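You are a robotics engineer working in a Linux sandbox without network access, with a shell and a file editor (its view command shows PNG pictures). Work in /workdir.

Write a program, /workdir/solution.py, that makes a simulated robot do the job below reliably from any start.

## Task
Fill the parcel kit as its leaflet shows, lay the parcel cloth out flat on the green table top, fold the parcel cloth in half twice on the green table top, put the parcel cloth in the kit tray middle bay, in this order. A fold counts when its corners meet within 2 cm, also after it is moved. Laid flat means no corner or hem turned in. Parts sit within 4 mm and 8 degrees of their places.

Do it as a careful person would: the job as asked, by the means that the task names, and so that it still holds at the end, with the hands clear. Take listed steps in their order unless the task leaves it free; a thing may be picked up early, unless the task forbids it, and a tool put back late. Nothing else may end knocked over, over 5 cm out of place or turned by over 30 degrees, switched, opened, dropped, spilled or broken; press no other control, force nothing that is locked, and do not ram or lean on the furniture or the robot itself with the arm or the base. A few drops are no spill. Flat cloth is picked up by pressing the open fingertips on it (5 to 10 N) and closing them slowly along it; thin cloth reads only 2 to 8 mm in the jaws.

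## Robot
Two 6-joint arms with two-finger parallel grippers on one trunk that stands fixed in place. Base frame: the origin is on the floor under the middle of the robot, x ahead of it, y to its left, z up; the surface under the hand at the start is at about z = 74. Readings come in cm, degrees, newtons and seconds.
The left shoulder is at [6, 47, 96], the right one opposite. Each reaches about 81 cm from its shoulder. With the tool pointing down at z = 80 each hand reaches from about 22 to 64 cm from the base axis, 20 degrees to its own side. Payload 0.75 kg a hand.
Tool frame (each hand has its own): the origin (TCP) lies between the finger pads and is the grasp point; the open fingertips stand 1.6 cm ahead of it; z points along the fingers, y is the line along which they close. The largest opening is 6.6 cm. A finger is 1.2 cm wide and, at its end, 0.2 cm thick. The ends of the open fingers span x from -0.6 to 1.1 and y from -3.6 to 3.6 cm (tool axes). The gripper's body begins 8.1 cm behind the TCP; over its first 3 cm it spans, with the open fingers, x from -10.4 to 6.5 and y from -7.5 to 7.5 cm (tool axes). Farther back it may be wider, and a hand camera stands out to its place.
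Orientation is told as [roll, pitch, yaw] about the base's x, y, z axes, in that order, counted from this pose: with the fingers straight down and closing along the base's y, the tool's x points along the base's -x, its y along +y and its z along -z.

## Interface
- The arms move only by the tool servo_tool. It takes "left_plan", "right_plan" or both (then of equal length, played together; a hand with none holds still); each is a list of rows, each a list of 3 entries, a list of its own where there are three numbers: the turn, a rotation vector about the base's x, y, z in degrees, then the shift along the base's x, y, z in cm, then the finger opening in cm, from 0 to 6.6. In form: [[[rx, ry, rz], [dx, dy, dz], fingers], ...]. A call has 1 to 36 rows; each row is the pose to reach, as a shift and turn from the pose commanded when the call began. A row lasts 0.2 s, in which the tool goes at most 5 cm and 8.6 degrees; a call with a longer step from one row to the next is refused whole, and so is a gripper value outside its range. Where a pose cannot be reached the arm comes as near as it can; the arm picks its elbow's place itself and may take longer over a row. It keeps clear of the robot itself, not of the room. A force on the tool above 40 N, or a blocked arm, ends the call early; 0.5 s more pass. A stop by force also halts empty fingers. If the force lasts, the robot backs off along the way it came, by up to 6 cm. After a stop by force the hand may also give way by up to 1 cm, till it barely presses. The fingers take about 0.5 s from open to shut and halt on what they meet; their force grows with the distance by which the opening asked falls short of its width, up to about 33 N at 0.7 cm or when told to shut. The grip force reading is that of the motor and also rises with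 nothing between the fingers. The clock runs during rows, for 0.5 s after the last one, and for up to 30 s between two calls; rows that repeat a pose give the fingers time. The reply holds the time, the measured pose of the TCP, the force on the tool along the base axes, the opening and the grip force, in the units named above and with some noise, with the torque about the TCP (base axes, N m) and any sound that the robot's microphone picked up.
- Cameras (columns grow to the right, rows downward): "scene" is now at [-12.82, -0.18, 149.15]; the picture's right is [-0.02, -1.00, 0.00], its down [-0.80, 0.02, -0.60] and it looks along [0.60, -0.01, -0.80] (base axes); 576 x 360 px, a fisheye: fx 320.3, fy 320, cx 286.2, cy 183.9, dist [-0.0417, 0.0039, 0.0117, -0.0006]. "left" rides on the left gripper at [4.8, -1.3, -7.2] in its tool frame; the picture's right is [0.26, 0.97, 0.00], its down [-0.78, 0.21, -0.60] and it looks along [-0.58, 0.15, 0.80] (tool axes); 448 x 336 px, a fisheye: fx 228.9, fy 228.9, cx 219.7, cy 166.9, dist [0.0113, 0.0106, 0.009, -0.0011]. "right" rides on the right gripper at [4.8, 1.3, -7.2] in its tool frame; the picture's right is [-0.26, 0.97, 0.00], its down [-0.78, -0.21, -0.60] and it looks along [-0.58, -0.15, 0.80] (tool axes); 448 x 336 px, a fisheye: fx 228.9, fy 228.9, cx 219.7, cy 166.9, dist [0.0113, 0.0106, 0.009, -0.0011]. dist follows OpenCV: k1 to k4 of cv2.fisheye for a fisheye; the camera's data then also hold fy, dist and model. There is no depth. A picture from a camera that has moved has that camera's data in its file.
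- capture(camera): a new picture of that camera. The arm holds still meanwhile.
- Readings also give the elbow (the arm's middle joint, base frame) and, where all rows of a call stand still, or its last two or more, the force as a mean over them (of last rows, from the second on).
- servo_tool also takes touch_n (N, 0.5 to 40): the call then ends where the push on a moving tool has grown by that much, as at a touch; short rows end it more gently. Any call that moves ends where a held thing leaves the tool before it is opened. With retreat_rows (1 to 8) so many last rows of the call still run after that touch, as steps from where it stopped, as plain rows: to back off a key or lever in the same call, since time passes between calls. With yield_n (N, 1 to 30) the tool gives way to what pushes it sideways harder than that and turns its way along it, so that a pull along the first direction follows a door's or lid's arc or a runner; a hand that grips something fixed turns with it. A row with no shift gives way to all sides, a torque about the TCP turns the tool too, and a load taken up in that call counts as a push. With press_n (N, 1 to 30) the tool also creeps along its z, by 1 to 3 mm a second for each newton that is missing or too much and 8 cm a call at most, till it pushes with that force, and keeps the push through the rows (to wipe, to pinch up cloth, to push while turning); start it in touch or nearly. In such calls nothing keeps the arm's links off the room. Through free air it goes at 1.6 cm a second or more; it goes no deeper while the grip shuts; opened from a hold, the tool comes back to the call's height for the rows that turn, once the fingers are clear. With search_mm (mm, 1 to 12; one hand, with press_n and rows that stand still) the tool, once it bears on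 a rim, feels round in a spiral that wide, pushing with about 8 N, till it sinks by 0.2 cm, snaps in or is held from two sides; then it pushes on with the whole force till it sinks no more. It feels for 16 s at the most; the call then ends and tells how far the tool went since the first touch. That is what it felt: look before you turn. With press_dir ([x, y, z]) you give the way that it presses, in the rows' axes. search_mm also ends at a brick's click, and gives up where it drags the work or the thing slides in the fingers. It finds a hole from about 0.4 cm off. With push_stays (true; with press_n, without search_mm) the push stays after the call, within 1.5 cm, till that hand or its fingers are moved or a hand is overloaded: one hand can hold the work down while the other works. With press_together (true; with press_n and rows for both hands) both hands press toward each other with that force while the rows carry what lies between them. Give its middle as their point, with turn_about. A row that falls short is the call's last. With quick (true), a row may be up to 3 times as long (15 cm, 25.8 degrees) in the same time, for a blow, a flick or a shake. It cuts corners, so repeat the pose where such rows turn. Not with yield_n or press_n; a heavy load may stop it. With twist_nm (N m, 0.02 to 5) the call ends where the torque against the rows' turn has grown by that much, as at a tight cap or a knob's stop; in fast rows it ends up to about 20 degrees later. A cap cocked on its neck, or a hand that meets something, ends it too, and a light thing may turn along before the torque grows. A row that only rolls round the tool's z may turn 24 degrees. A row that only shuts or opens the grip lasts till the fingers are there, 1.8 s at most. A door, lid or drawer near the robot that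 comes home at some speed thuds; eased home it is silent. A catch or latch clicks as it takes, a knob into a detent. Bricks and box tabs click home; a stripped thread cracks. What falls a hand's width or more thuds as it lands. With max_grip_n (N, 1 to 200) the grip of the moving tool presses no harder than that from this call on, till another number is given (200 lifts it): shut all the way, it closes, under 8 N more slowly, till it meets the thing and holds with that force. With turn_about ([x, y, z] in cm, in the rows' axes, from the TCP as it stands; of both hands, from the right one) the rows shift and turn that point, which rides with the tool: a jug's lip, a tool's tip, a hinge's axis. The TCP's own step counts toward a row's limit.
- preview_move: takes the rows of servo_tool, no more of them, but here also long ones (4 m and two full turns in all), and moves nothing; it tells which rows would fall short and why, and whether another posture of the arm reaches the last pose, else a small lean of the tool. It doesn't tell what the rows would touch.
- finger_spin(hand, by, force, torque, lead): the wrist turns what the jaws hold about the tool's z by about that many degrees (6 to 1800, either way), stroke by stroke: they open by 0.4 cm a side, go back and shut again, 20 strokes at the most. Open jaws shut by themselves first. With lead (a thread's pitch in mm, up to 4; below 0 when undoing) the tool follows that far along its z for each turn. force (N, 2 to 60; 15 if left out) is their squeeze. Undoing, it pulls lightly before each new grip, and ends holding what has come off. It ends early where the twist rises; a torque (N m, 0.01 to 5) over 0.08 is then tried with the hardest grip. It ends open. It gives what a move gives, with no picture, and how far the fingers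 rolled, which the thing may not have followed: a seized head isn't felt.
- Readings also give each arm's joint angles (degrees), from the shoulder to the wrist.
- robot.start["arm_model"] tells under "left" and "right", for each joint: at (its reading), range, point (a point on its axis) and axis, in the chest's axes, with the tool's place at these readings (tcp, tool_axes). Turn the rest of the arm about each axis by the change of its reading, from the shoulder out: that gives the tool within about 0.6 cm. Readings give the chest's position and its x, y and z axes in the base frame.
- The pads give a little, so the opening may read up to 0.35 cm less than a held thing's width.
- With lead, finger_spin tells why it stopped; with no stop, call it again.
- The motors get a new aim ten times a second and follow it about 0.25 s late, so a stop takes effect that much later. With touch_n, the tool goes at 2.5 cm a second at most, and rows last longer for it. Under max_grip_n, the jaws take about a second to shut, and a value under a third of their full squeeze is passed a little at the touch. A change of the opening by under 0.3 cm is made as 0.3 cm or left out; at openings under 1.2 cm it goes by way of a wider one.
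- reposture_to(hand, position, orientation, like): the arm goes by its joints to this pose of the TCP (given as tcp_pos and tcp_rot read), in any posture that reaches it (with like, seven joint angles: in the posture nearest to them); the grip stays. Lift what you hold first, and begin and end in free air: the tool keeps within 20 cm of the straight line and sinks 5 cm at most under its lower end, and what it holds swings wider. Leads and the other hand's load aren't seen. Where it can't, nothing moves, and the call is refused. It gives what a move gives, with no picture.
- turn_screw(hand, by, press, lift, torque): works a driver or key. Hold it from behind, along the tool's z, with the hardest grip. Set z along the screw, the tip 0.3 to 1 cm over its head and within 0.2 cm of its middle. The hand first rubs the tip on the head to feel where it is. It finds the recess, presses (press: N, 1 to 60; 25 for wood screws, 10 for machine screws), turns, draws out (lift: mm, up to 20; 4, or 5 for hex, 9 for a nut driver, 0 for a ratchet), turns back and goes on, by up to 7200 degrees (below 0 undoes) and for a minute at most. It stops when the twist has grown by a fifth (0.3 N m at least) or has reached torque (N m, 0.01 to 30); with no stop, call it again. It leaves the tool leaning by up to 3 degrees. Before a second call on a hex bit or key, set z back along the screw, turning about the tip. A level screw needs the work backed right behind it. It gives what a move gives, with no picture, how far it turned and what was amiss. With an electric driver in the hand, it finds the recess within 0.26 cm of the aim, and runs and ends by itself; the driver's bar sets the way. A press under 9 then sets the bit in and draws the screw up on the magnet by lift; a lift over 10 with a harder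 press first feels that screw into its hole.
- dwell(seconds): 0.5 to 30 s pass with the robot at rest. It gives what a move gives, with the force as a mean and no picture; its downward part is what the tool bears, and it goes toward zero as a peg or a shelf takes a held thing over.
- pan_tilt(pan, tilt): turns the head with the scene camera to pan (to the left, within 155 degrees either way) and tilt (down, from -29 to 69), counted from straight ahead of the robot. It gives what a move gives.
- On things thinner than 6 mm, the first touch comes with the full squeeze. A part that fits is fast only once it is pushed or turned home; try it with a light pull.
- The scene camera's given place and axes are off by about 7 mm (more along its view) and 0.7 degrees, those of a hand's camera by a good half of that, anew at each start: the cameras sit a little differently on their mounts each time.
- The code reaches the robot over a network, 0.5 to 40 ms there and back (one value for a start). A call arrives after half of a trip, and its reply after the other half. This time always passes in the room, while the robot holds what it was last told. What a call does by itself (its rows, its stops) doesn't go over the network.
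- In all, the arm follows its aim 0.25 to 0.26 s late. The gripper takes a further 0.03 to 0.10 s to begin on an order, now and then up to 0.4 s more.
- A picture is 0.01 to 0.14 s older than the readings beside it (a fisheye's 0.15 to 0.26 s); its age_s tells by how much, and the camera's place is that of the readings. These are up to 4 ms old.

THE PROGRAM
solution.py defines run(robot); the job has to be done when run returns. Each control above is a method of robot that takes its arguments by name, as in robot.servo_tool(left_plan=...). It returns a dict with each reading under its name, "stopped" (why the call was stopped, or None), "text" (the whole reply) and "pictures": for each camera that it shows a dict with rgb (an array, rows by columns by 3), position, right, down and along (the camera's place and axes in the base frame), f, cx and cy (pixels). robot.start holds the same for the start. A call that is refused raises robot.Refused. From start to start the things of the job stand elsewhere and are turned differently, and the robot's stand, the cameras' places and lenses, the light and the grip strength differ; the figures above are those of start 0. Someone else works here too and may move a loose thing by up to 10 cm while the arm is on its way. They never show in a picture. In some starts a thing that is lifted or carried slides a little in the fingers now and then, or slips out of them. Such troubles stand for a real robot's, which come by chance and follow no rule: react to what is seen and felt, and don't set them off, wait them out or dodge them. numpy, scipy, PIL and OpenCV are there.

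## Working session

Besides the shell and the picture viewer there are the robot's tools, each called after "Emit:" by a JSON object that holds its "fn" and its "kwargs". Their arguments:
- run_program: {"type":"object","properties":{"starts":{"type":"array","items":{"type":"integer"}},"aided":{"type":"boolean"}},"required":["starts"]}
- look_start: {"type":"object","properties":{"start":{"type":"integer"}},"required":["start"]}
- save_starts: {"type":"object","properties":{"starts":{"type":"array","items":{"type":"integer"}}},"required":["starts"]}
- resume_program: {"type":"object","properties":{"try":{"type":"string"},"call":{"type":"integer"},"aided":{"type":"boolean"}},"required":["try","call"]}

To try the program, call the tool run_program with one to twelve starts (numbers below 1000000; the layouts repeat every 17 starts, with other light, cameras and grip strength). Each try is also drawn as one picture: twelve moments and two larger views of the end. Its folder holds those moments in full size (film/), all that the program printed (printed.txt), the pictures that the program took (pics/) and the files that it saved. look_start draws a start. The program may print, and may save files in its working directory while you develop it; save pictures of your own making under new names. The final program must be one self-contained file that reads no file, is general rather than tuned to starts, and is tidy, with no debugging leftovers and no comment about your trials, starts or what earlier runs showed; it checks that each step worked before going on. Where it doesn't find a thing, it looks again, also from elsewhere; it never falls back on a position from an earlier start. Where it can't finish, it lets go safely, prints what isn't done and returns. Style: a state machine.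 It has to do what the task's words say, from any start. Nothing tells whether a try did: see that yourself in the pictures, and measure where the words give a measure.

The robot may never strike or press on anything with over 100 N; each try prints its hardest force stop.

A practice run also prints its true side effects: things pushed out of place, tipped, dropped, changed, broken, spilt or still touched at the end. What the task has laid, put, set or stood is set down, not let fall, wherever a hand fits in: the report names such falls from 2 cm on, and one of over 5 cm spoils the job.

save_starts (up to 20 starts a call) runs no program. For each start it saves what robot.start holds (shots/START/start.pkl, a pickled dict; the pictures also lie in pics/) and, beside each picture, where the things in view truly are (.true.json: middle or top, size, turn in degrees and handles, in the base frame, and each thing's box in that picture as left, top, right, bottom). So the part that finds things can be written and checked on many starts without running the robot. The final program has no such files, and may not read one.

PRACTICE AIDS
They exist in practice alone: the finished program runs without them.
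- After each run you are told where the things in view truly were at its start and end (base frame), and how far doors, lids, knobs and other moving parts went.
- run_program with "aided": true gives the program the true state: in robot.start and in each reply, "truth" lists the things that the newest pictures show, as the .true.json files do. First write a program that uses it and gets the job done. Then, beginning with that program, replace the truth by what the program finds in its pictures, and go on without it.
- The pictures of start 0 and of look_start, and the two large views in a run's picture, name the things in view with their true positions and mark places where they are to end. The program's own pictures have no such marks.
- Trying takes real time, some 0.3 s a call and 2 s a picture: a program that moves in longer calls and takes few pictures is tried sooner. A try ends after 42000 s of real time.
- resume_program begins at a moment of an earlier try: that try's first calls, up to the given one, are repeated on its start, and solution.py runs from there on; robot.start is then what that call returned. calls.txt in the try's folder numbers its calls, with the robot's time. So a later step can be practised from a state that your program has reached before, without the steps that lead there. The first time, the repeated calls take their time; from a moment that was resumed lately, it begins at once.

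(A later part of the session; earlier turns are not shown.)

View /workdir/pics/m0.png

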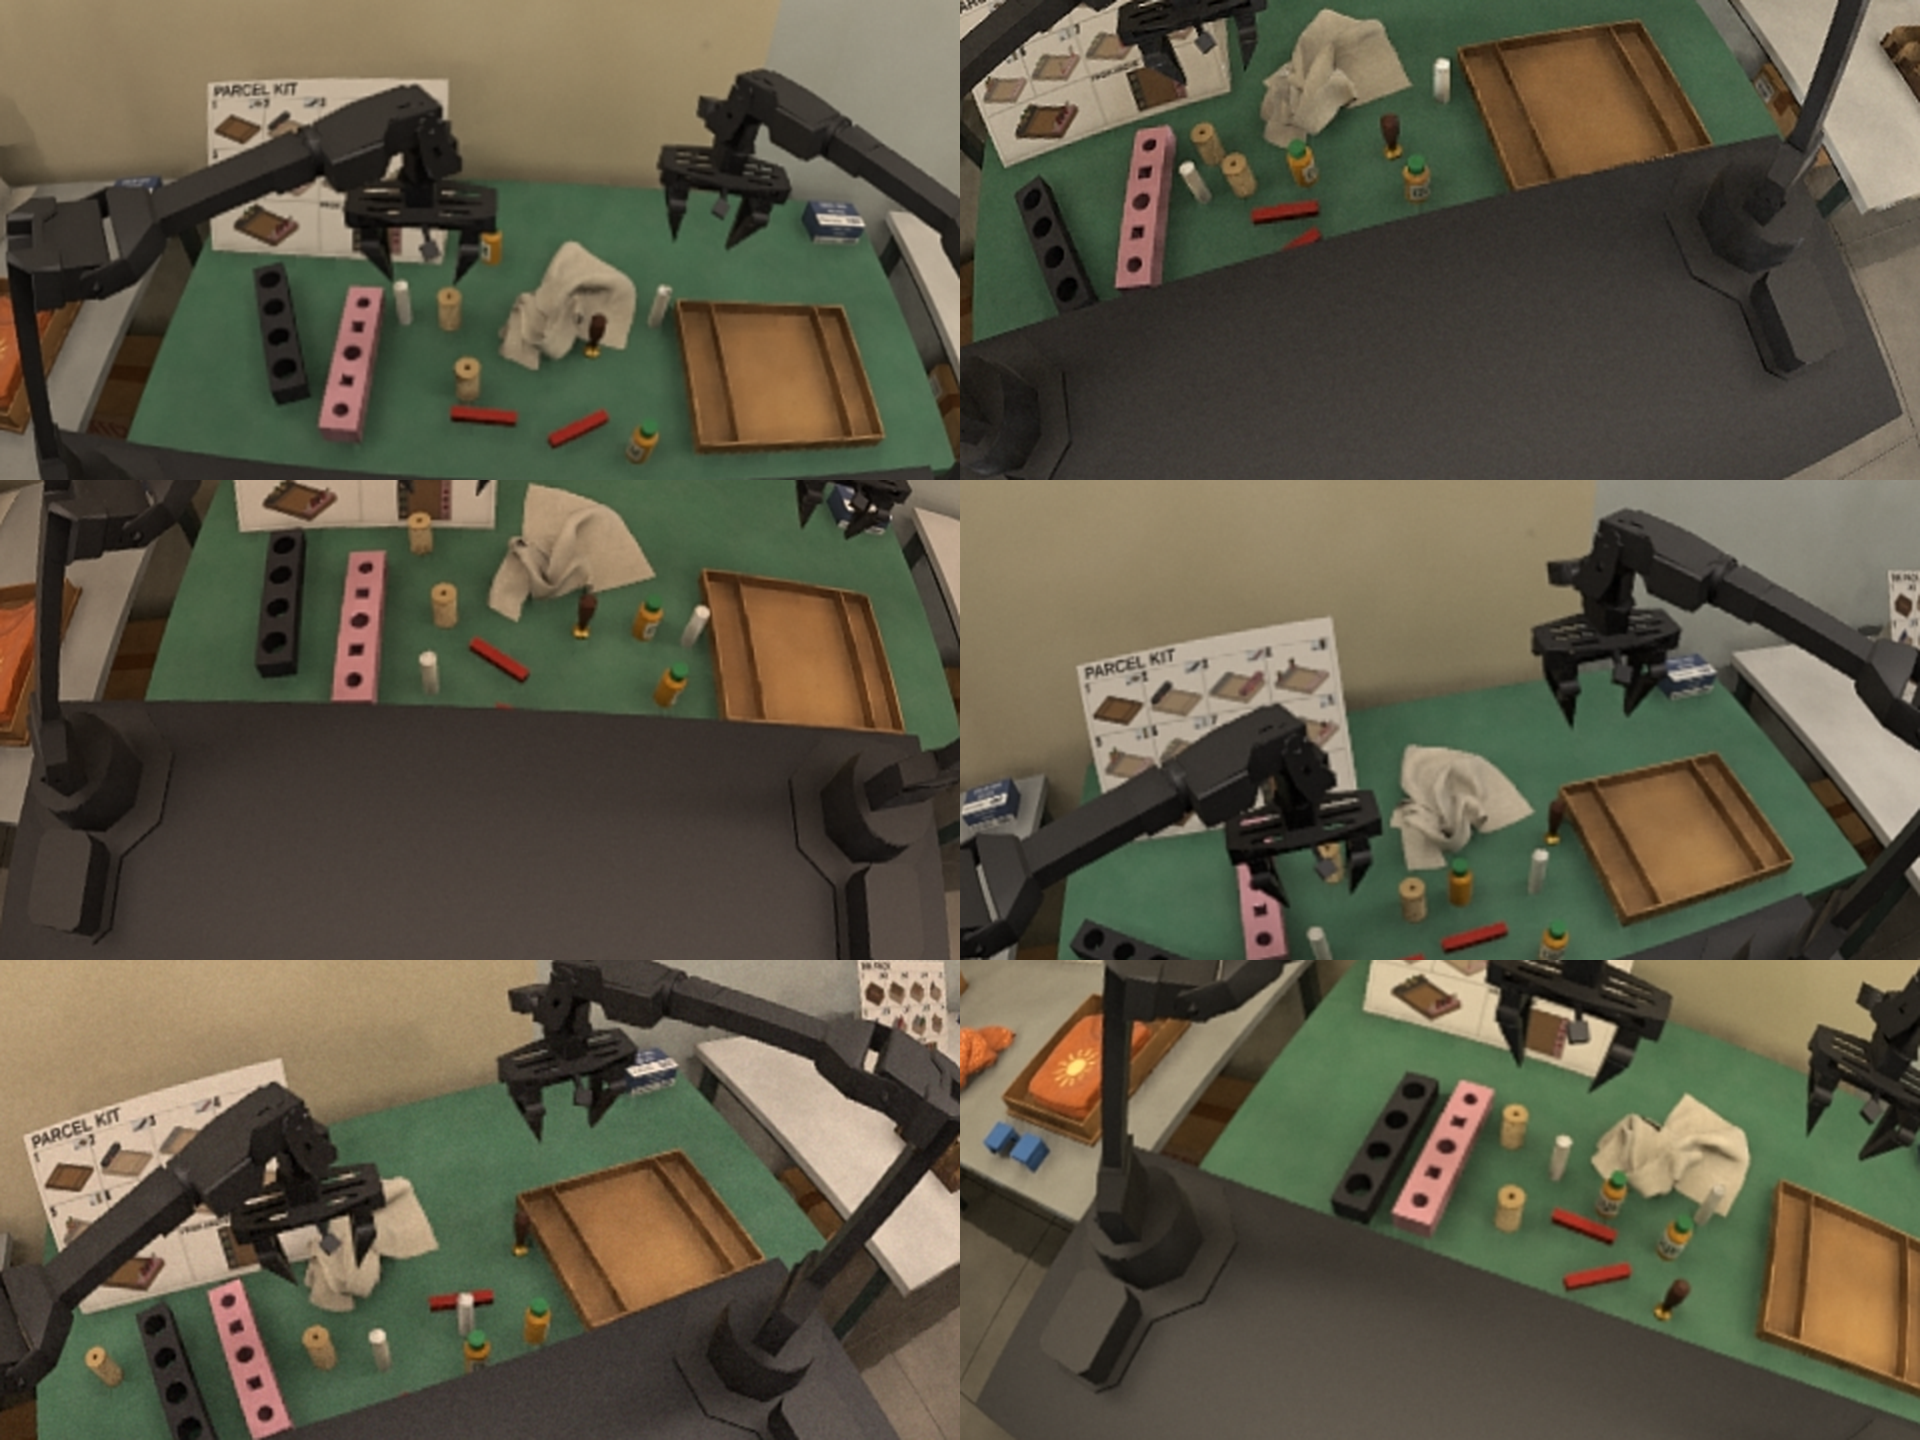

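View /workdir/pics/m1.png

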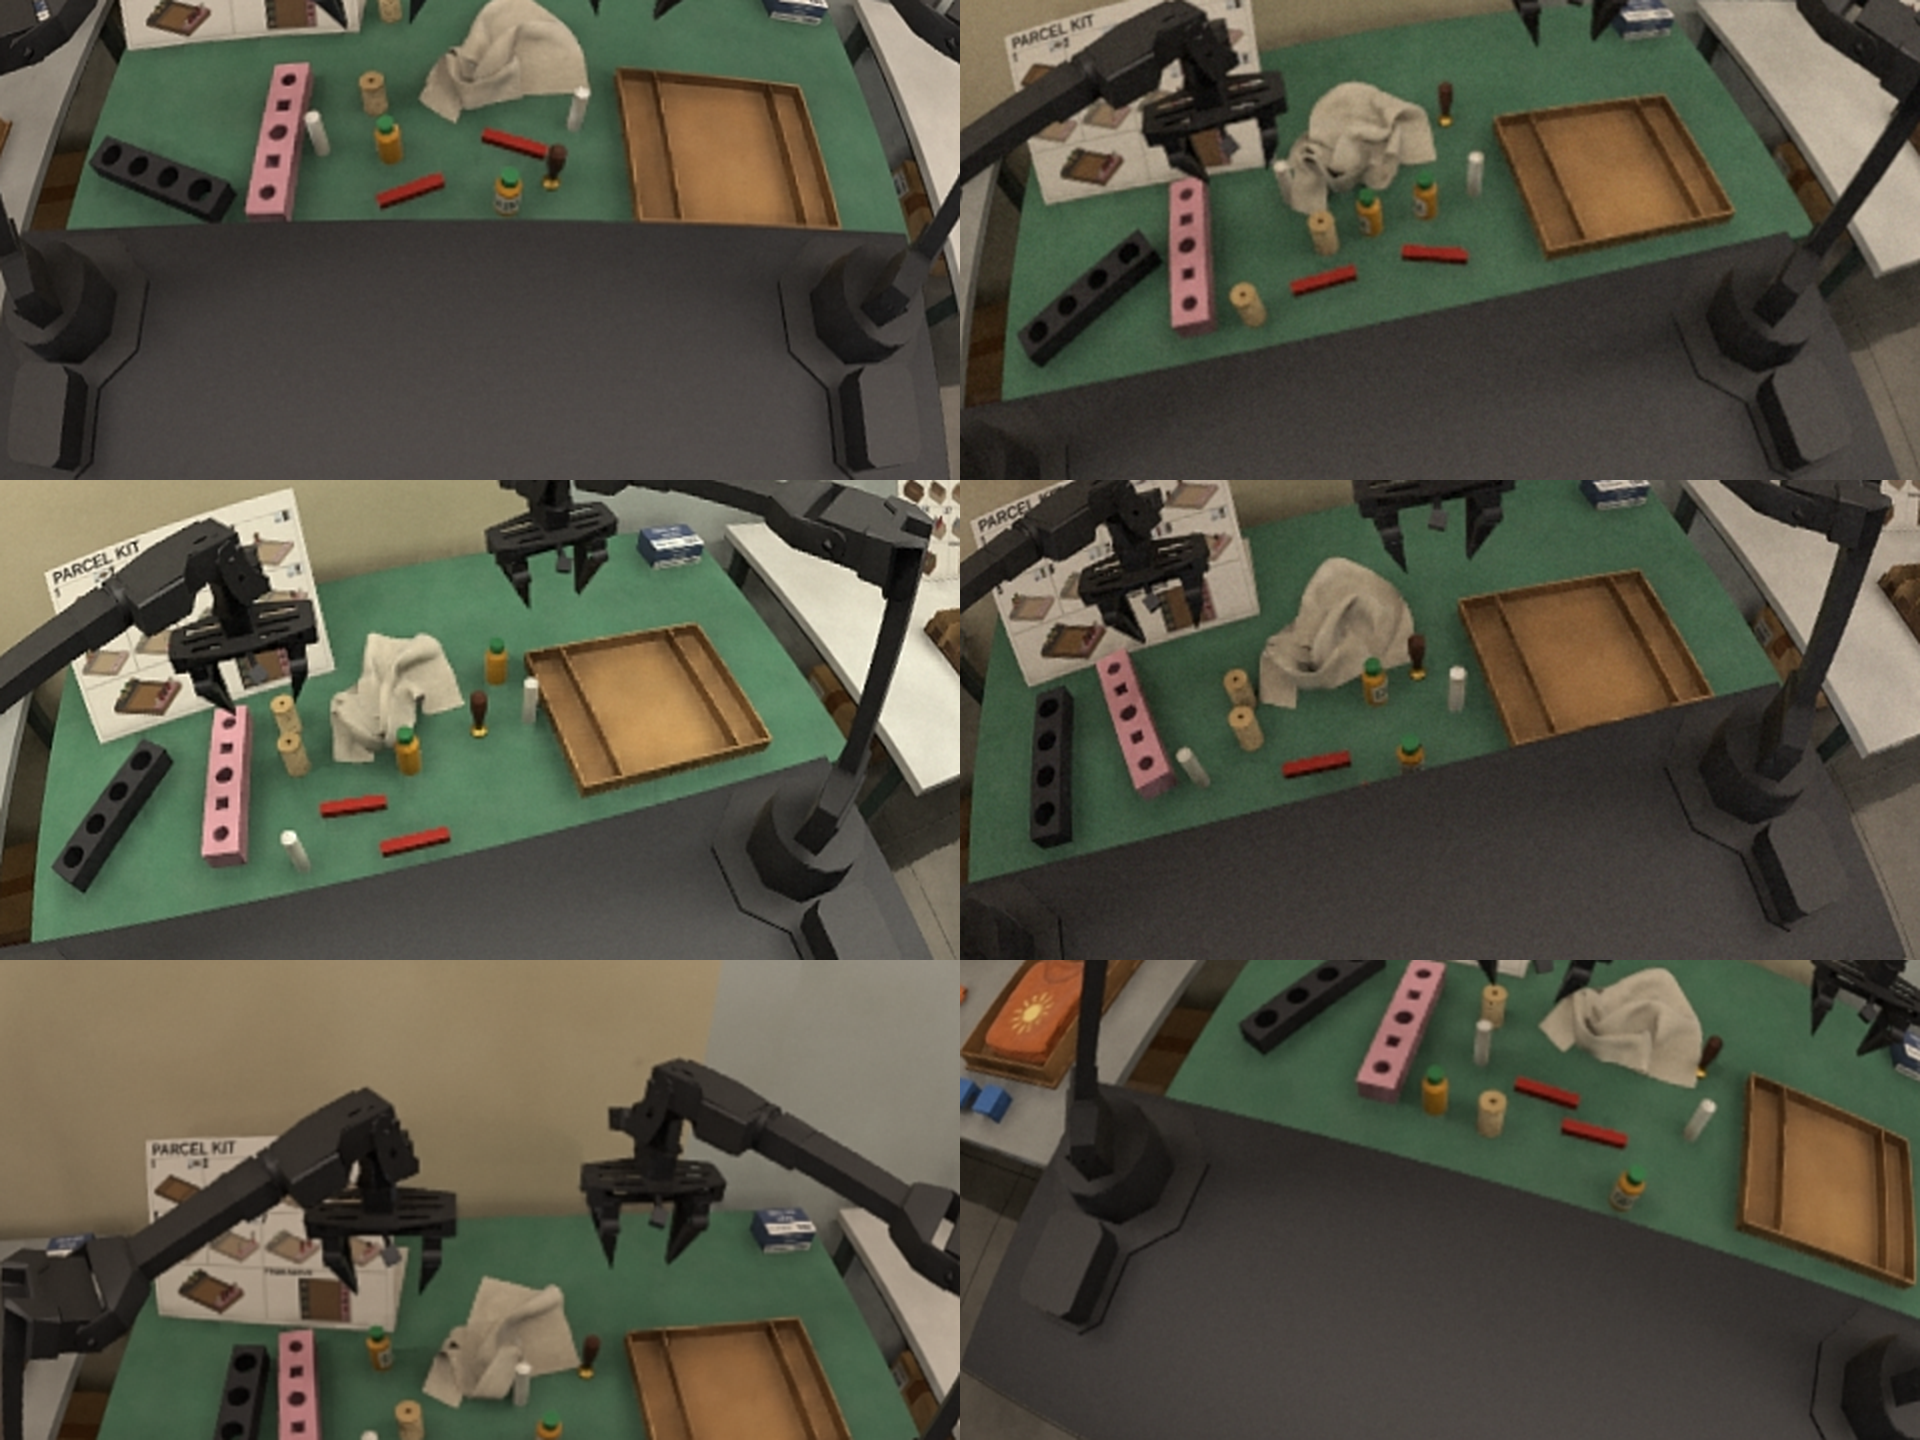

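View /workdir/pics/m2.png

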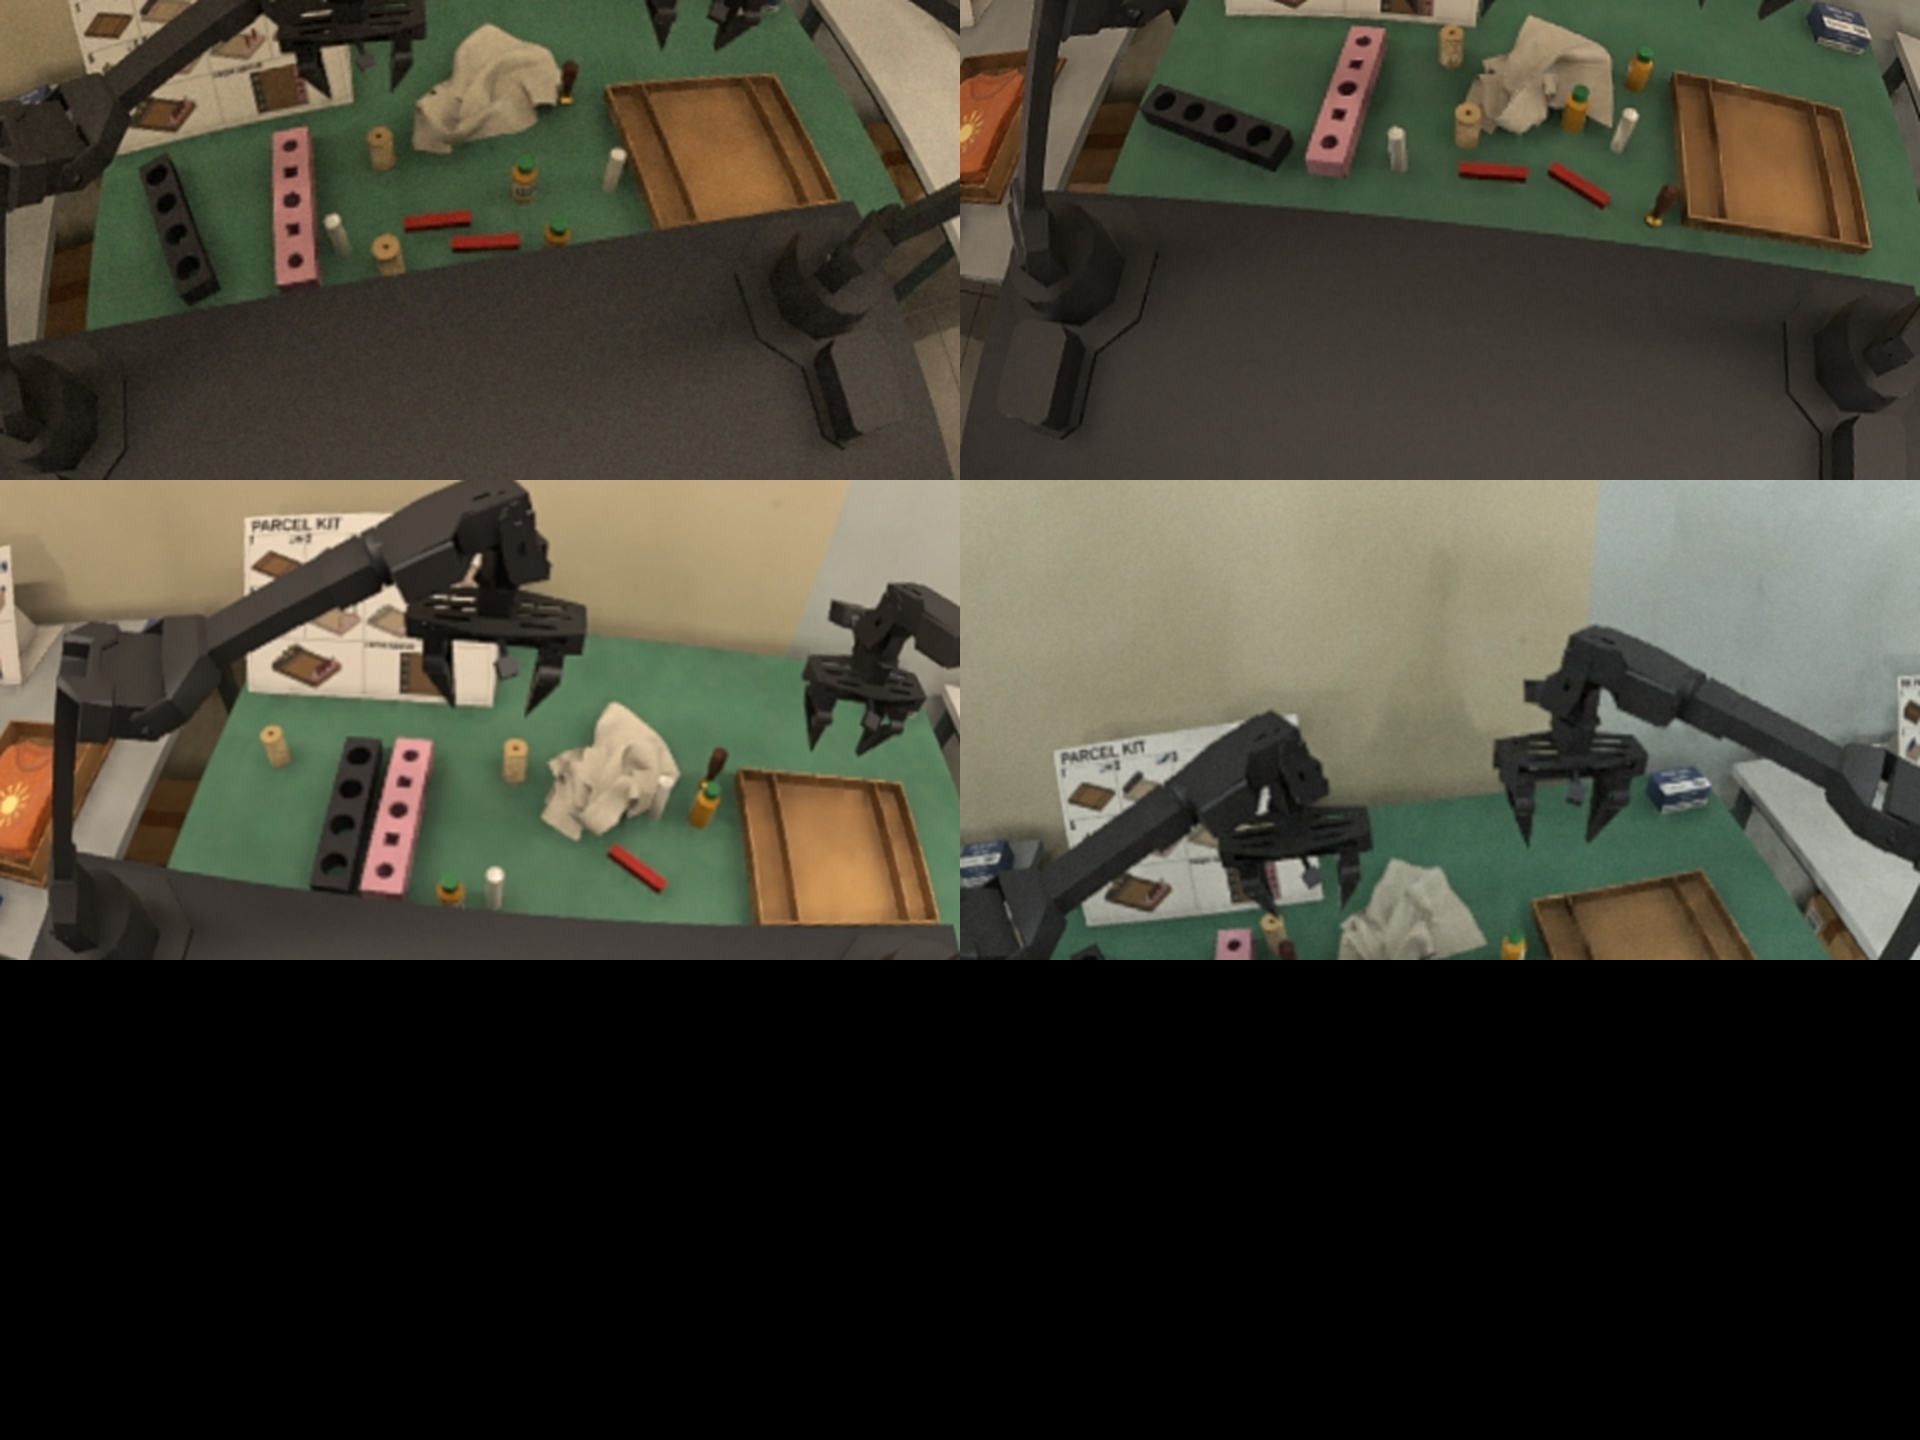

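```bash
cd /workdir; cat > solution.py <<'E'
import numpy as np, time, os, sys, pickle
from scipy.spatial.transform import Rotation as Rot
R0=np.diag([-1.,1,-1])
def rot(rpy): return Rot.from_euler('xyz',rpy,degrees=True).as_matrix()@R0
def run(robot):
    print(os.getcwd(), os.listdir('.'), os.cpu_count(), [m for m in dir(robot) if m[0]!='_'])
    st=robot.start
    log=[]
    def go(h,p,R,g=6.6):
        nonlocal st
        p0=np.array(st[h+'_tcp_pos']);Rc=rot(st[h+'_tcp_rot'])
        rv=Rot.from_matrix(R@Rc.T).as_rotvec(degrees=True);d=np.array(p)-p0
        n=int(max(np.linalg.norm(rv)/7,np.linalg.norm(d)/3.5))+1
        rows=[[list(rv*(i+1)/n),list(d*(i+1)/n),g] for i in range(n)]
        t=time.time()
        st=robot.servo_tool(**{h+'_plan':rows})
        print('goal',p,'n',n,'wall',round(time.time()-t,2),list(st['pictures']),'\n',st['text'])
        log.append(st)
    def cap(c):
        t=time.time()
        r=robot.capture(camera=c); log.append(r)
        print('cap',round(time.time()-t,2),r.keys(), r['text'][:600])
        return r
    def Rp(pitch,yaw): return rot([0,pitch,yaw])
    go('left',[40,37,100],Rp(-25,0)); cap('left')
    go('left',[44,30,98],Rp(-35,0)); cap('left')
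    go('left',[44,44,98],Rp(-35,0)); r=cap('left')
    print(r.get('truth'))
    go('left',[25,60,105],Rp(0,0))
    go('right',[25,-60,105],Rp(0,0))
    r=robot.pan_tilt(pan=0,tilt=55); print(r['text'], list(r['pictures']))
    cap('scene')
    r=robot.preview_move(left_plan=[[[0,0,0],[20,-80,-20],6.6]]); print(r)
    r=robot.dwell(seconds=10); print(r['text'])
    pickle.dump(log,open('log.pkl','wb'))
E
```

```text
(no output)
```

Emit:
{"fn": "run_program", "kwargs": {"starts": [0], "aided": true}}

```text
start 0: the program ran to its end; ended at 22 s after 12 calls; force stops 0; side effects: none; picture: runs/002_start0/film.png
truly, at the start (base frame, cm): black foam block middle [31.9, 47.0, 76.0], turned 25.0 degrees; pink foam block middle [37.4, 27.6, 76.0], turned -78.0 degrees; thread reel middle [31.7, 17.3, 77.1], turned -95.0 degrees; gum bottle middle [49.0, -13.1, 77.9], turned -147.0 degrees; gum bottle middle [25.4, 0.3, 77.9], turned 121.0 degrees; thread reel middle [44.3, 42.9, 77.1], turned 8.0 degrees; candle middle [20.9, 21.1, 78.2], turned -86.0 degrees; wax stick middle [23.5, 11.9, 74.8], turned -105.0 degrees; parcel seal middle [37.6, 17.2, 78.2], turned 145.0 degrees; wax stick middle [32.1, -0.3, 74.8], turned -114.0 degrees; candle middle [42.1, -8.7, 78.2], turned -118.0 degrees; parcel cloth middle [46.1, 7.1, 75.7], its own corners [[35.1, 14.5, 74.1], [46.9, 14.5, 74.1], [61.2, 4.0, 74.1], [42.1, -6.3, 74.1]], 32% lying open; green table top top [47.0, 0.0, 74.0], turned -90.0 degrees; kit tray middle bay top [34.0, -33.0, 74.4], turned -90.0 degrees; parcel kit leaflet middle [62.2, 37.2, 87.3], turned -89.0 degrees; kit tray middle [34.0, -33.0, 75.5], turned -90.0 degrees
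truly, at the end (base frame, cm): black foam block middle [31.9, 47.0, 76.0], turned 25.0 degrees; pink foam block middle [37.4, 27.6, 76.0], turned -78.0 degrees; thread reel middle [31.7, 17.3, 77.1], turned -95.0 degrees; gum bottle middle [49.0, -13.1, 77.9], turned -147.0 degrees; gum bottle middle [25.4, 0.3, 77.9], turned 121.0 degrees; thread reel middle [44.3, 42.9, 77.1], turned 8.0 degrees; candle middle [20.9, 21.1, 78.2], turned -86.0 degrees; wax stick middle [23.5, 11.9, 74.8], turned -105.0 degrees; parcel seal middle [37.6, 17.2, 78.2], turned 145.0 degrees; wax stick middle [32.1, -0.3, 74.8], turned -114.0 degrees; candle middle [42.1, -8.7, 78.2], turned -118.0 degrees; parcel cloth middle [46.1, 7.1, 75.7], its own corners [[35.1, 14.5, 74.1], [46.9, 14.5, 74.1], [61.2, 4.0, 74.1], [42.1, -6.3, 74.1]], 32% lying open; green table top top [47.0, 0.0, 74.0], turned -90.0 degrees; kit tray middle bay top [34.0, -33.0, 74.4], turned -90.0 degrees; kit tray middle [34.0, -33.0, 75.5], turned -90.0 degrees
 'tilt': 0, 'foot_top_z': [74.0, 80.2]}, {'name': 'gum bottle', 'centre': [49.0, -13.1, 77.9], 'size': [3.2, 3.2, 7.9], 'yaw': -147.0, 'tilt': 0, 'foot_top_z': [74.0, 81.9]}, {'name': 'gum bottle', 'centre': [25.4, 0.3, 77.9], 'size': [3.2, 3.2, 7.9], 'yaw': 121.0, 'tilt': 0, 'foot_top_z': [74.0, 81.9]}, {'name': 'thread reel', 'centre': [44.3, 42.9, 77.1], 'size': [3.4, 3.4, 6.2], 'yaw': 8.0, 'tilt': 0, 'foot_top_z': [74.0, 80.2]}, {'name': 'candle', 'centre': [20.9, 21.1, 78.2], 'size': [2.0, 2.0, 8.5], 'yaw': -86.0, 'tilt': 0, 'foot_top_z': [74.0, 82.5]}, {'name': 'wax stick', 'centre': [23.5, 11.9, 74.8], 'size': [1.6, 1.6, 9.0], 'yaw': -105.0, 'tilt': 90, 'foot_top_z': [74.0, 75.6]}, {'name': 'parcel seal', 'centre': [37.6, 17.2, 78.2], 'size': [2.4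, 2.4, 8.5], 'yaw': 145.0, 'tilt': 0, 'foot_top_z': [74.0, 82.5]}, {'name': 'wax stick', 'centre': [32.1, -0.3, 74.8], 'size': [1.6, 1.6, 9.0], 'yaw': -114.0, 'tilt': 90, 'foot_top_z': [74.0, 75.6]}, {'name': 'candle', 'centre': [42.1, -8.7, 78.2], 'size': [2.0, 2.0, 8.5], 'yaw': -118.0, 'tilt': 0, 'foot_top_z': [74.0, 82.5]}, {'name': 'parcel cloth', 'centre': [46.1, 7.1, 75.7], 'corners': [[62.8, 6.5, 74.1], [40.3, 18.6, 76.4], [35.1, 14.5, 74.1], [50.9, -5.0, 74.1]], 'top_z': 79.3, 'own_corners': [[35.1, 14.5, 74.1], [46.9, 14.5, 74.1], [61.2, 4.0, 74.1], [42.1, -6.3, 74.1]], 'lies_open': 0.32}, {'name': 'green table top', 'top': [47.0, 0.0, 74.0], 'size': [128.0, 60.0], 'yaw': -90.0}, {'name': 'kit tray middle bay', 'top': [34.0, -33.0, 74.4], 'size': [18.6, 24.6], 'yaw': -90.0}, {'name': 'kit tray', 'centre': [34.0, -33.0, 75.5], 'size': [31.2, 25.8, 3.0], 'yaw': -90.0, 'tilt': 0, 'foot_top_z': [74.0, 77.0]}], 'pictures': {}}
time: 21.8
left_tcp_pos: [24.9, 59.93, 105.47]
left_tcp_rot: [-0.9, -0.6, -0.1]
left_contact_force: [-1.4, 0.4, -1.0]
left_mean force: [-1.77, -0.66, -1.89]
left_moment: [-0.01, -0.05, -0.02]
left_gripper_width: 6.6
left_grip_force: 0.0
left_joint angles: [-35.3, -24.6, 0.0, 115.2, 1.1, 89.5, -35.5]
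left_elbow: [0.21, 42.9, 125.79]
right_tcp_pos: [24.88, -59.78, 105.58]
right_tcp_rot: [1.6, 0.1, 0.1]
right_contact_force: [-2.1, 1.2, -2.5]
right_mean force: [-2.14, 2.73, -2.48]
right_moment: [0.01, 0.01, -0.09]
right_gripper_width: 6.6
right_grip_force: 0.0
right_joint angles: [-35.2, -24.2, 0.0, 114.7, 1.2, 90.5, -35.4]
right_elbow: [0.4, -43.01, 125.82]
chest position: [0.0, -0.01, 95.99]
chest axes: [[1.0, 0.0, 0.0], [0.0, 1.0, 0.0], [0.0, 0.0, 1.0]]
head pan, tilt: [0.0, 55.1]
```

```bash
cd /workdir; ls -R runs | head -60; cut -c1-260 runs/002_start0/printed.txt | grep -v -e chest -e elbow -e 'head pan' -e grip| head -90; cat runs/002_start0/calls.txt | cut -c1-200
```

```text
runs:
002_start0

runs/002_start0:
calls.txt
film
film.png
log.pkl
pics
printed.txt
solution.py

runs/002_start0/film:
00_0s.png
01_0s.png
02_6s.png
03_6s.png
04_6s.png
05_11s.png
06_11s.png
07_22s.png
08_22s.png
09_22s.png
10_22s.png
11_22s.png

runs/002_start0/pics:
000_left.json
000_left.png
000_right.json
000_right.png
000_scene.json
000_scene.png
002_left.json
002_left.png
004_left.json
004_left.png
006_left.json
006_left.png
011_scene.json
011_scene.png
/workdir/runs/002_start0 ['.link', 'solution.py', 'printed.txt', 'pics'] 2 ['Refused', 'start']
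goal [40, 37, 100] n 5 wall 3.02 [] 
 time: 1.6
left_tcp_pos: [39.92, 36.75, 99.91]
left_tcp_rot: [-0.4, -24.3, -0.1]
left_contact_force: [5.6, -2.4, 1.5]
left_moment: [-0.1, 0.1, 0.11]
left_joint angles: [21.5, -13.4, 0.0, 119.8, -10.6, 51.2, 26.3]
right_tcp_pos: [34.2, -8.29, 101.74]
right_tcp_rot: [-1.1, 0.8, 0.4]
right_contact_force: [-3.3, -4.6, -2.9]
right_moment: [0.15, -0.01, -0.03]
right_joint angles: [53.9, 25.8, 0.0, 61.6, 0.0, 94.0, 53.4]
left joints allow a turn about the tool's z of: [200.0, -150.0]
cap 1.37 dict_keys(['stopped', 'text', 'taken', 'truth', 'pictures']) taken
goal [44, 30, 98] n 3 wall 2.4 [] 
 time: 2.7
left_tcp_pos: [43.67, 30.58, 97.87]
left_tcp_rot: [0.3, -35.0, -0.2]
left_contact_force: [-5.5, 3.5, -1.2]
left_moment: [0.09, 0.11, -0.03]
left_joint angles: [32.2, -4.6, 0.0, 118.5, -29.1, 39.3, 50.3]
right_tcp_pos: [34.21, -8.28, 101.75]
right_tcp_rot: [-1.1, 0.8, 0.4]
right_contact_force: [-2.1, -4.3, -1.6]
right_moment: [0.09, 0.02, 0.01]
right_joint angles: [53.9, 25.8, 0.0, 61.6, 0.0, 94.0, 53.4]
left joints allow a turn about the tool's z of: [220.0, -120.0]
cap 1.03 dict_keys(['stopped', 'text', 'taken', 'truth', 'pictures']) taken
goal [44, 44, 98] n 4 wall 3.58 [] 
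 time: 4.1
left_tcp_pos: [44.37, 43.55, 98.1]
left_tcp_rot: [-0.3, -35.2, 0.3]
left_contact_force: [5.2, -2.4, 0.4]
left_moment: [0.0, 0.1, 0.09]
left_joint angles: [7.2, -11.8, 0.0, 125.8, -7.7, 31.4, 12.7]
right_tcp_pos: [34.21, -8.27, 101.76]
right_tcp_rot: [-1.1, 0.8, 0.4]
right_contact_force: [-2.2, -4.9, -1.6]
right_moment: [0.07, 0.03, 0.05]
right_joint angles: [53.9, 25.9, 0.0, 61.6, 0.0, 94.0, 53.4]
left joints allow a turn about the tool's z of: [180.0, -160.0]
cap 1.02 dict_keys(['stopped', 'text', 'taken', 'truth', 'pictures']) taken
[{'name': 'black foam block', 'centre': [31.9, 47.0, 76.0], 'size': [5.2, 24.8, 4.0], 'yaw': 25.0, 'tilt': 0, 'foot_top_z': [74.0, 78.0]}, {'name': 'pink foam block', 'centre': [37.4, 27.6, 76.0], 'size': [5.2, 24.8, 4.0], 'yaw': -78.0, 'tilt': 0, 'foot_top_z'
goal [25, 60, 105] n 8 wall 4.34 [] 
 time: 6.4
left_tcp_pos: [24.91, 59.79, 105.27]
left_tcp_rot: [-1.3, -0.6, -0.1]
left_contact_force: [-2.0, -1.0, -4.5]
left_moment: [0.01, -0.09, 0.02]
left_joint angles: [-35.4, -24.6, 0.0, 115.6, 1.4, 89.3, -35.5]
right_tcp_pos: [34.22, -8.26, 101.78]
right_tcp_rot: [-1.1, 0.8, 0.4]
right_contact_force: [-2.3, -2.6, -2.1]
right_moment: [0.09, 0.05, -0.02]
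right_joint angles: [53.9, 25.9, 0.0, 61.5, 0.0, 94.0, 53.4]
left joints allow a turn about the tool's z of: [140.0, -210.0]
goal [25, -60, 105] n 16 wall 7.46 [] 
 time: 10.2
left_tcp_pos: [24.85, 59.87, 105.34]
left_tcp_rot: [-1.1, -0.5, -0.1]
left_contact_force: [-2.6, -1.0, -3.4]
left_moment: [0.0, -0.06, -0.07]
left_joint angles: [-35.4, -24.6, 0.0, 115.4, 1.1, 89.5, -35.5]
right_tcp_pos: [24.73, -59.65, 105.42]
right_tcp_rot: [1.7, 0.4, 0.0]
right_contact_force: [-3.8, 3.1, -3.4]
right_moment: [-0.04, 0.04, -0.11]
right_joint angles: [-35.0, -24.4, 0.0, 115.2, 1.1, 90.5, -35.1]
right joints allow a turn about the tool's z of: [210.0, -140.0]
time: 11.2
left_tcp_pos: [24.86, 59.87, 105.36]
left_tcp_rot: [-1.1, -0.5, -0.1]
left_contact_force: [-2.4, -0.7, -2.3]
left_moment: [0.0, -0.07, -0.06]
left_joint angles: [-35.4, -24.6, 0.0, 115.4, 1.1, 89.5, -35.5]
right_tcp_pos: [24.8, -59.7, 105.43]
right_tcp_rot: [1.7, 0.3, 0.2]
right_contact_force: [-2.7, 2.4, -2.3]
right_moment: [-0.09, 0.02, -0.07]
right_joint angles: [-35.1, -24.3, 0.0, 115.0, 1.2, 90.5, -35.3]
cap 1.47 dict_keys(['stopped', 'text', 'taken', 'truth', 'pictures']) taken
{'stopped': None, 'text': 'left hand would fall short: row 1 (row 1: the arm is stretched; short by 19.9 cm and 0.0 degrees; no clear posture reaches the last pose from here)', 'left hand would fall short': 'row 1 (row 1: the arm is stretched; short by 19.9 cm
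time: 21.8
left_tcp_pos: [24.9, 59.93, 105.47]
left_tcp_rot: [-0.9, -0.6, -0.1]
left_contact_force: [-1.4, 0.4, -1.0]
left_mean force: [-1.77, -0.66, -1.89]
left_moment: [-0.01, -0.05, -0.02]
left_joint angles: [-35.3, -24.6, 0.0, 115.2, 1.1, 89.5, -35.5]
1 1.6 s servo_tool
2 1.6 s capture
3 2.7 s servo_tool
4 2.7 s capture
5 4.1 s servo_tool
6 4.1 s capture
7 6.4 s servo_tool
8 10.2 s servo_tool
9 11.2 s pan_tilt
10 11.2 s capture
11 11.3 s preview_move
12 21.8 s dwell
```

```bash
cd /workdir; mkdir -p dev; cat > dev/cam.py <<'E'
import numpy as np, cv2, json
from PIL import Image
def load(path):
    p=json.load(open(path[:-4]+'.json')); p={k:(np.array(v) if isinstance(v,list) else v) for k,v in p.items()}
    p['rgb']=np.array(Image.open(path).convert('RGB')); return p
def proj(p,X):
    X=np.asarray(X,float); d=X-p['position']
    x=d@p['right'];y=d@p['down'];z=d@p['along']
    r=np.hypot(x,y)+1e-12; th=np.arctan2(r,z); k=p['dist']
    td=th*(1+k[0]*th**2+k[1]*th**4+k[2]*th**6+k[3]*th**8)
    return np.stack([p['cx']+p['f']*td*x/r,p['cy']+p['fy']*td*y/r],-1)
def warp(p,o,u,v,w,h,interp=cv2.INTER_CUBIC):
    i,j=np.meshgrid(np.arange(w),np.arange(h))
    X=np.array(o)+i[...,None]*np.array(u)+j[...,None]*np.array(v)
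    m=proj(p,X).astype(np.float32)
    return cv2.remap(p['rgb'],m[...,0],m[...,1],interp)
E
python3 - <<'E'
import sys; sys.path.insert(0,'dev')
from cam import *
W=[]
for n in ['004','006']:
    im=Image.open(f'runs/002_start0/pics/{n}_left.png').rotate(180)
    W.append(np.array(im.resize((448*2,336*2),Image.LANCZOS)))
Image.fromarray(np.hstack(W)).save('pics/a.png')
E
```

```text
(no output)
```

View /workdir/pics/a.png

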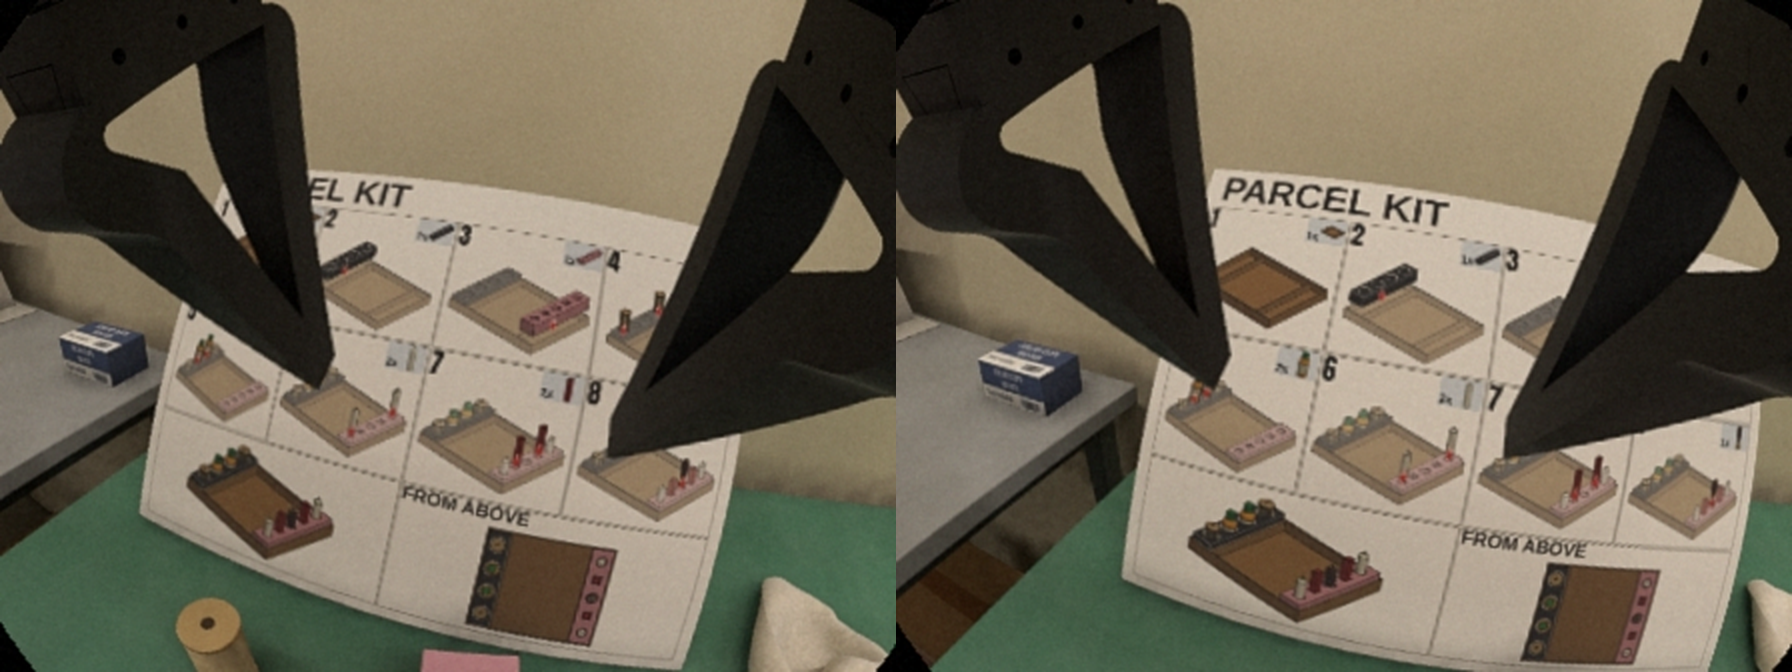

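```bash
cd /workdir
cat > dev/kin.py <<'E'
import numpy as np
from scipy.spatial.transform import Rotation as Rot
R0=np.diag([-1.,1,-1])
def rot(rpy): return Rot.from_euler('xyz',rpy,degrees=True).as_matrix()@R0
def rv2m(v): return Rot.from_rotvec(v,degrees=True).as_matrix()
def m2rv(R): return Rot.from_matrix(R).as_rotvec(degrees=True)
J=[0,1,3,4,5,6]
def fk(m,q,chest=np.array([0,0,96.])):
    R=np.eye(3);t=np.zeros(3);ax=[];pt=[]
    for i,j in enumerate(J):
        a=np.array(m['axis'][j]);a=a/np.linalg.norm(a);p=np.array(m['point'][j])
        ax.append(R@a);pt.append(R@p+t+chest)
        Rj=rv2m(a*(q[i]-m['at'][j]))
        t=R@(p-Rj@p)+t;R=R@Rj
    return R@np.array(m['tcp'])+t+chest,R@np.array(m['tool_axes']).T,np.array(ax),np.array(pt)
E
cat > solution.py <<'E'
import sys; sys.path.insert(0,'/workdir/dev')
import numpy as np, time, pickle
from kin import *
def run(robot):
    st=robot.start
    cmd={h:[np.array(st[h+'_tcp_pos']),rot(st[h+'_tcp_rot'])] for h in ('left','right')}
    T={t['name']:t for t in st['truth']}
    log=[dict(st=st)]
    def go(goals,hold=1):
        nonlocal st
        n=1;D={}
        for h,(p,R,g) in goals.items():
            rv=m2rv(R@cmd[h][1].T);d=np.array(p)-cmd[h][0];D[h]=(rv,d,g)
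            n=max(n,int(max(np.linalg.norm(rv)/8,np.linalg.norm(d)/4))+1)
            cmd[h]=[np.array(p,float),R]
        st=robot.servo_tool(**{h+'_plan':[[list(rv*min(1,(i+1)/n)),list(d*min(1,(i+1)/n)),g] for i in range(n+hold)] for h,(rv,d,g) in D.items()})
        e=dict(st=st,cmd={h:list(cmd[h]) for h in cmd},pics={})
        for h in goals: e['pics'][h]=robot.capture(camera=h)['pictures'][h]
        log.append(e); print(st['time'],st['stopped'],[ (np.round(np.array(st[h+'_tcp_pos'])-cmd[h][0],2)) for h in goals])
    def R(yaw,pitch,roll=0): return rv2m([0,0,yaw])@rv2m([0,pitch,0])@rv2m([roll,0,0])@R0
    tr=np.array(T['kit tray']['centre']);pk=np.array(T['pink foam block']['centre'])
    def over(c,yaw,pitch,z,back=0,side=0,roll=0):
        Rm=R(yaw,pitch,roll); f=rv2m([0,0,yaw])
        return (np.array([c[0],c[1],z])+f@np.array([-back,side,0]),Rm,6.6)
    L=[(0,15,95,3),(0,15,95,3,1),(0,15,95,3),(0,15,95,3,-1),(0,15,95,3),(0,15,96,3),(0,15,95,3),(0,15,94,3),(0,15,95,3),(0,15,95,4),(0,15,95,3),(0,15,95,2),(0,15,95,3),
       (0,0,90,6),(45,0,90,6),(90,0,90,6),(90,25,95,0),(45,30,97,-3),(-45,10,92,5),(-90,10,92,5),(-90,35,98,-4),(0,35,100,-5),(0,10,97,3,8,-20),(0,10,97,3,-8,20)]
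    for a in L:
        b=(-a[0],)+a[1:]
        go({'right':over(tr,*a),'left':over(pk+[-3,0,0],*b)})
    p={h:cmd[h] for h in cmd}
    for g in (5.2,3.4,2.0,0): go({h:(p[h][0],p[h][1],g) for h in p},2)
    go({'left':([25,60,105],R(0,0),6.6),'right':([25,-60,105],R(0,0),6.6)})
    for pan,tilt in ((0,55),(0,45),(-15,60)):
        s=robot.pan_tilt(pan=pan,tilt=tilt); log.append(dict(st=s,pics=robot.capture(camera='scene')['pictures']))
    pickle.dump(log,open('log.pkl','wb'))
E
```

```text
(no output)
```

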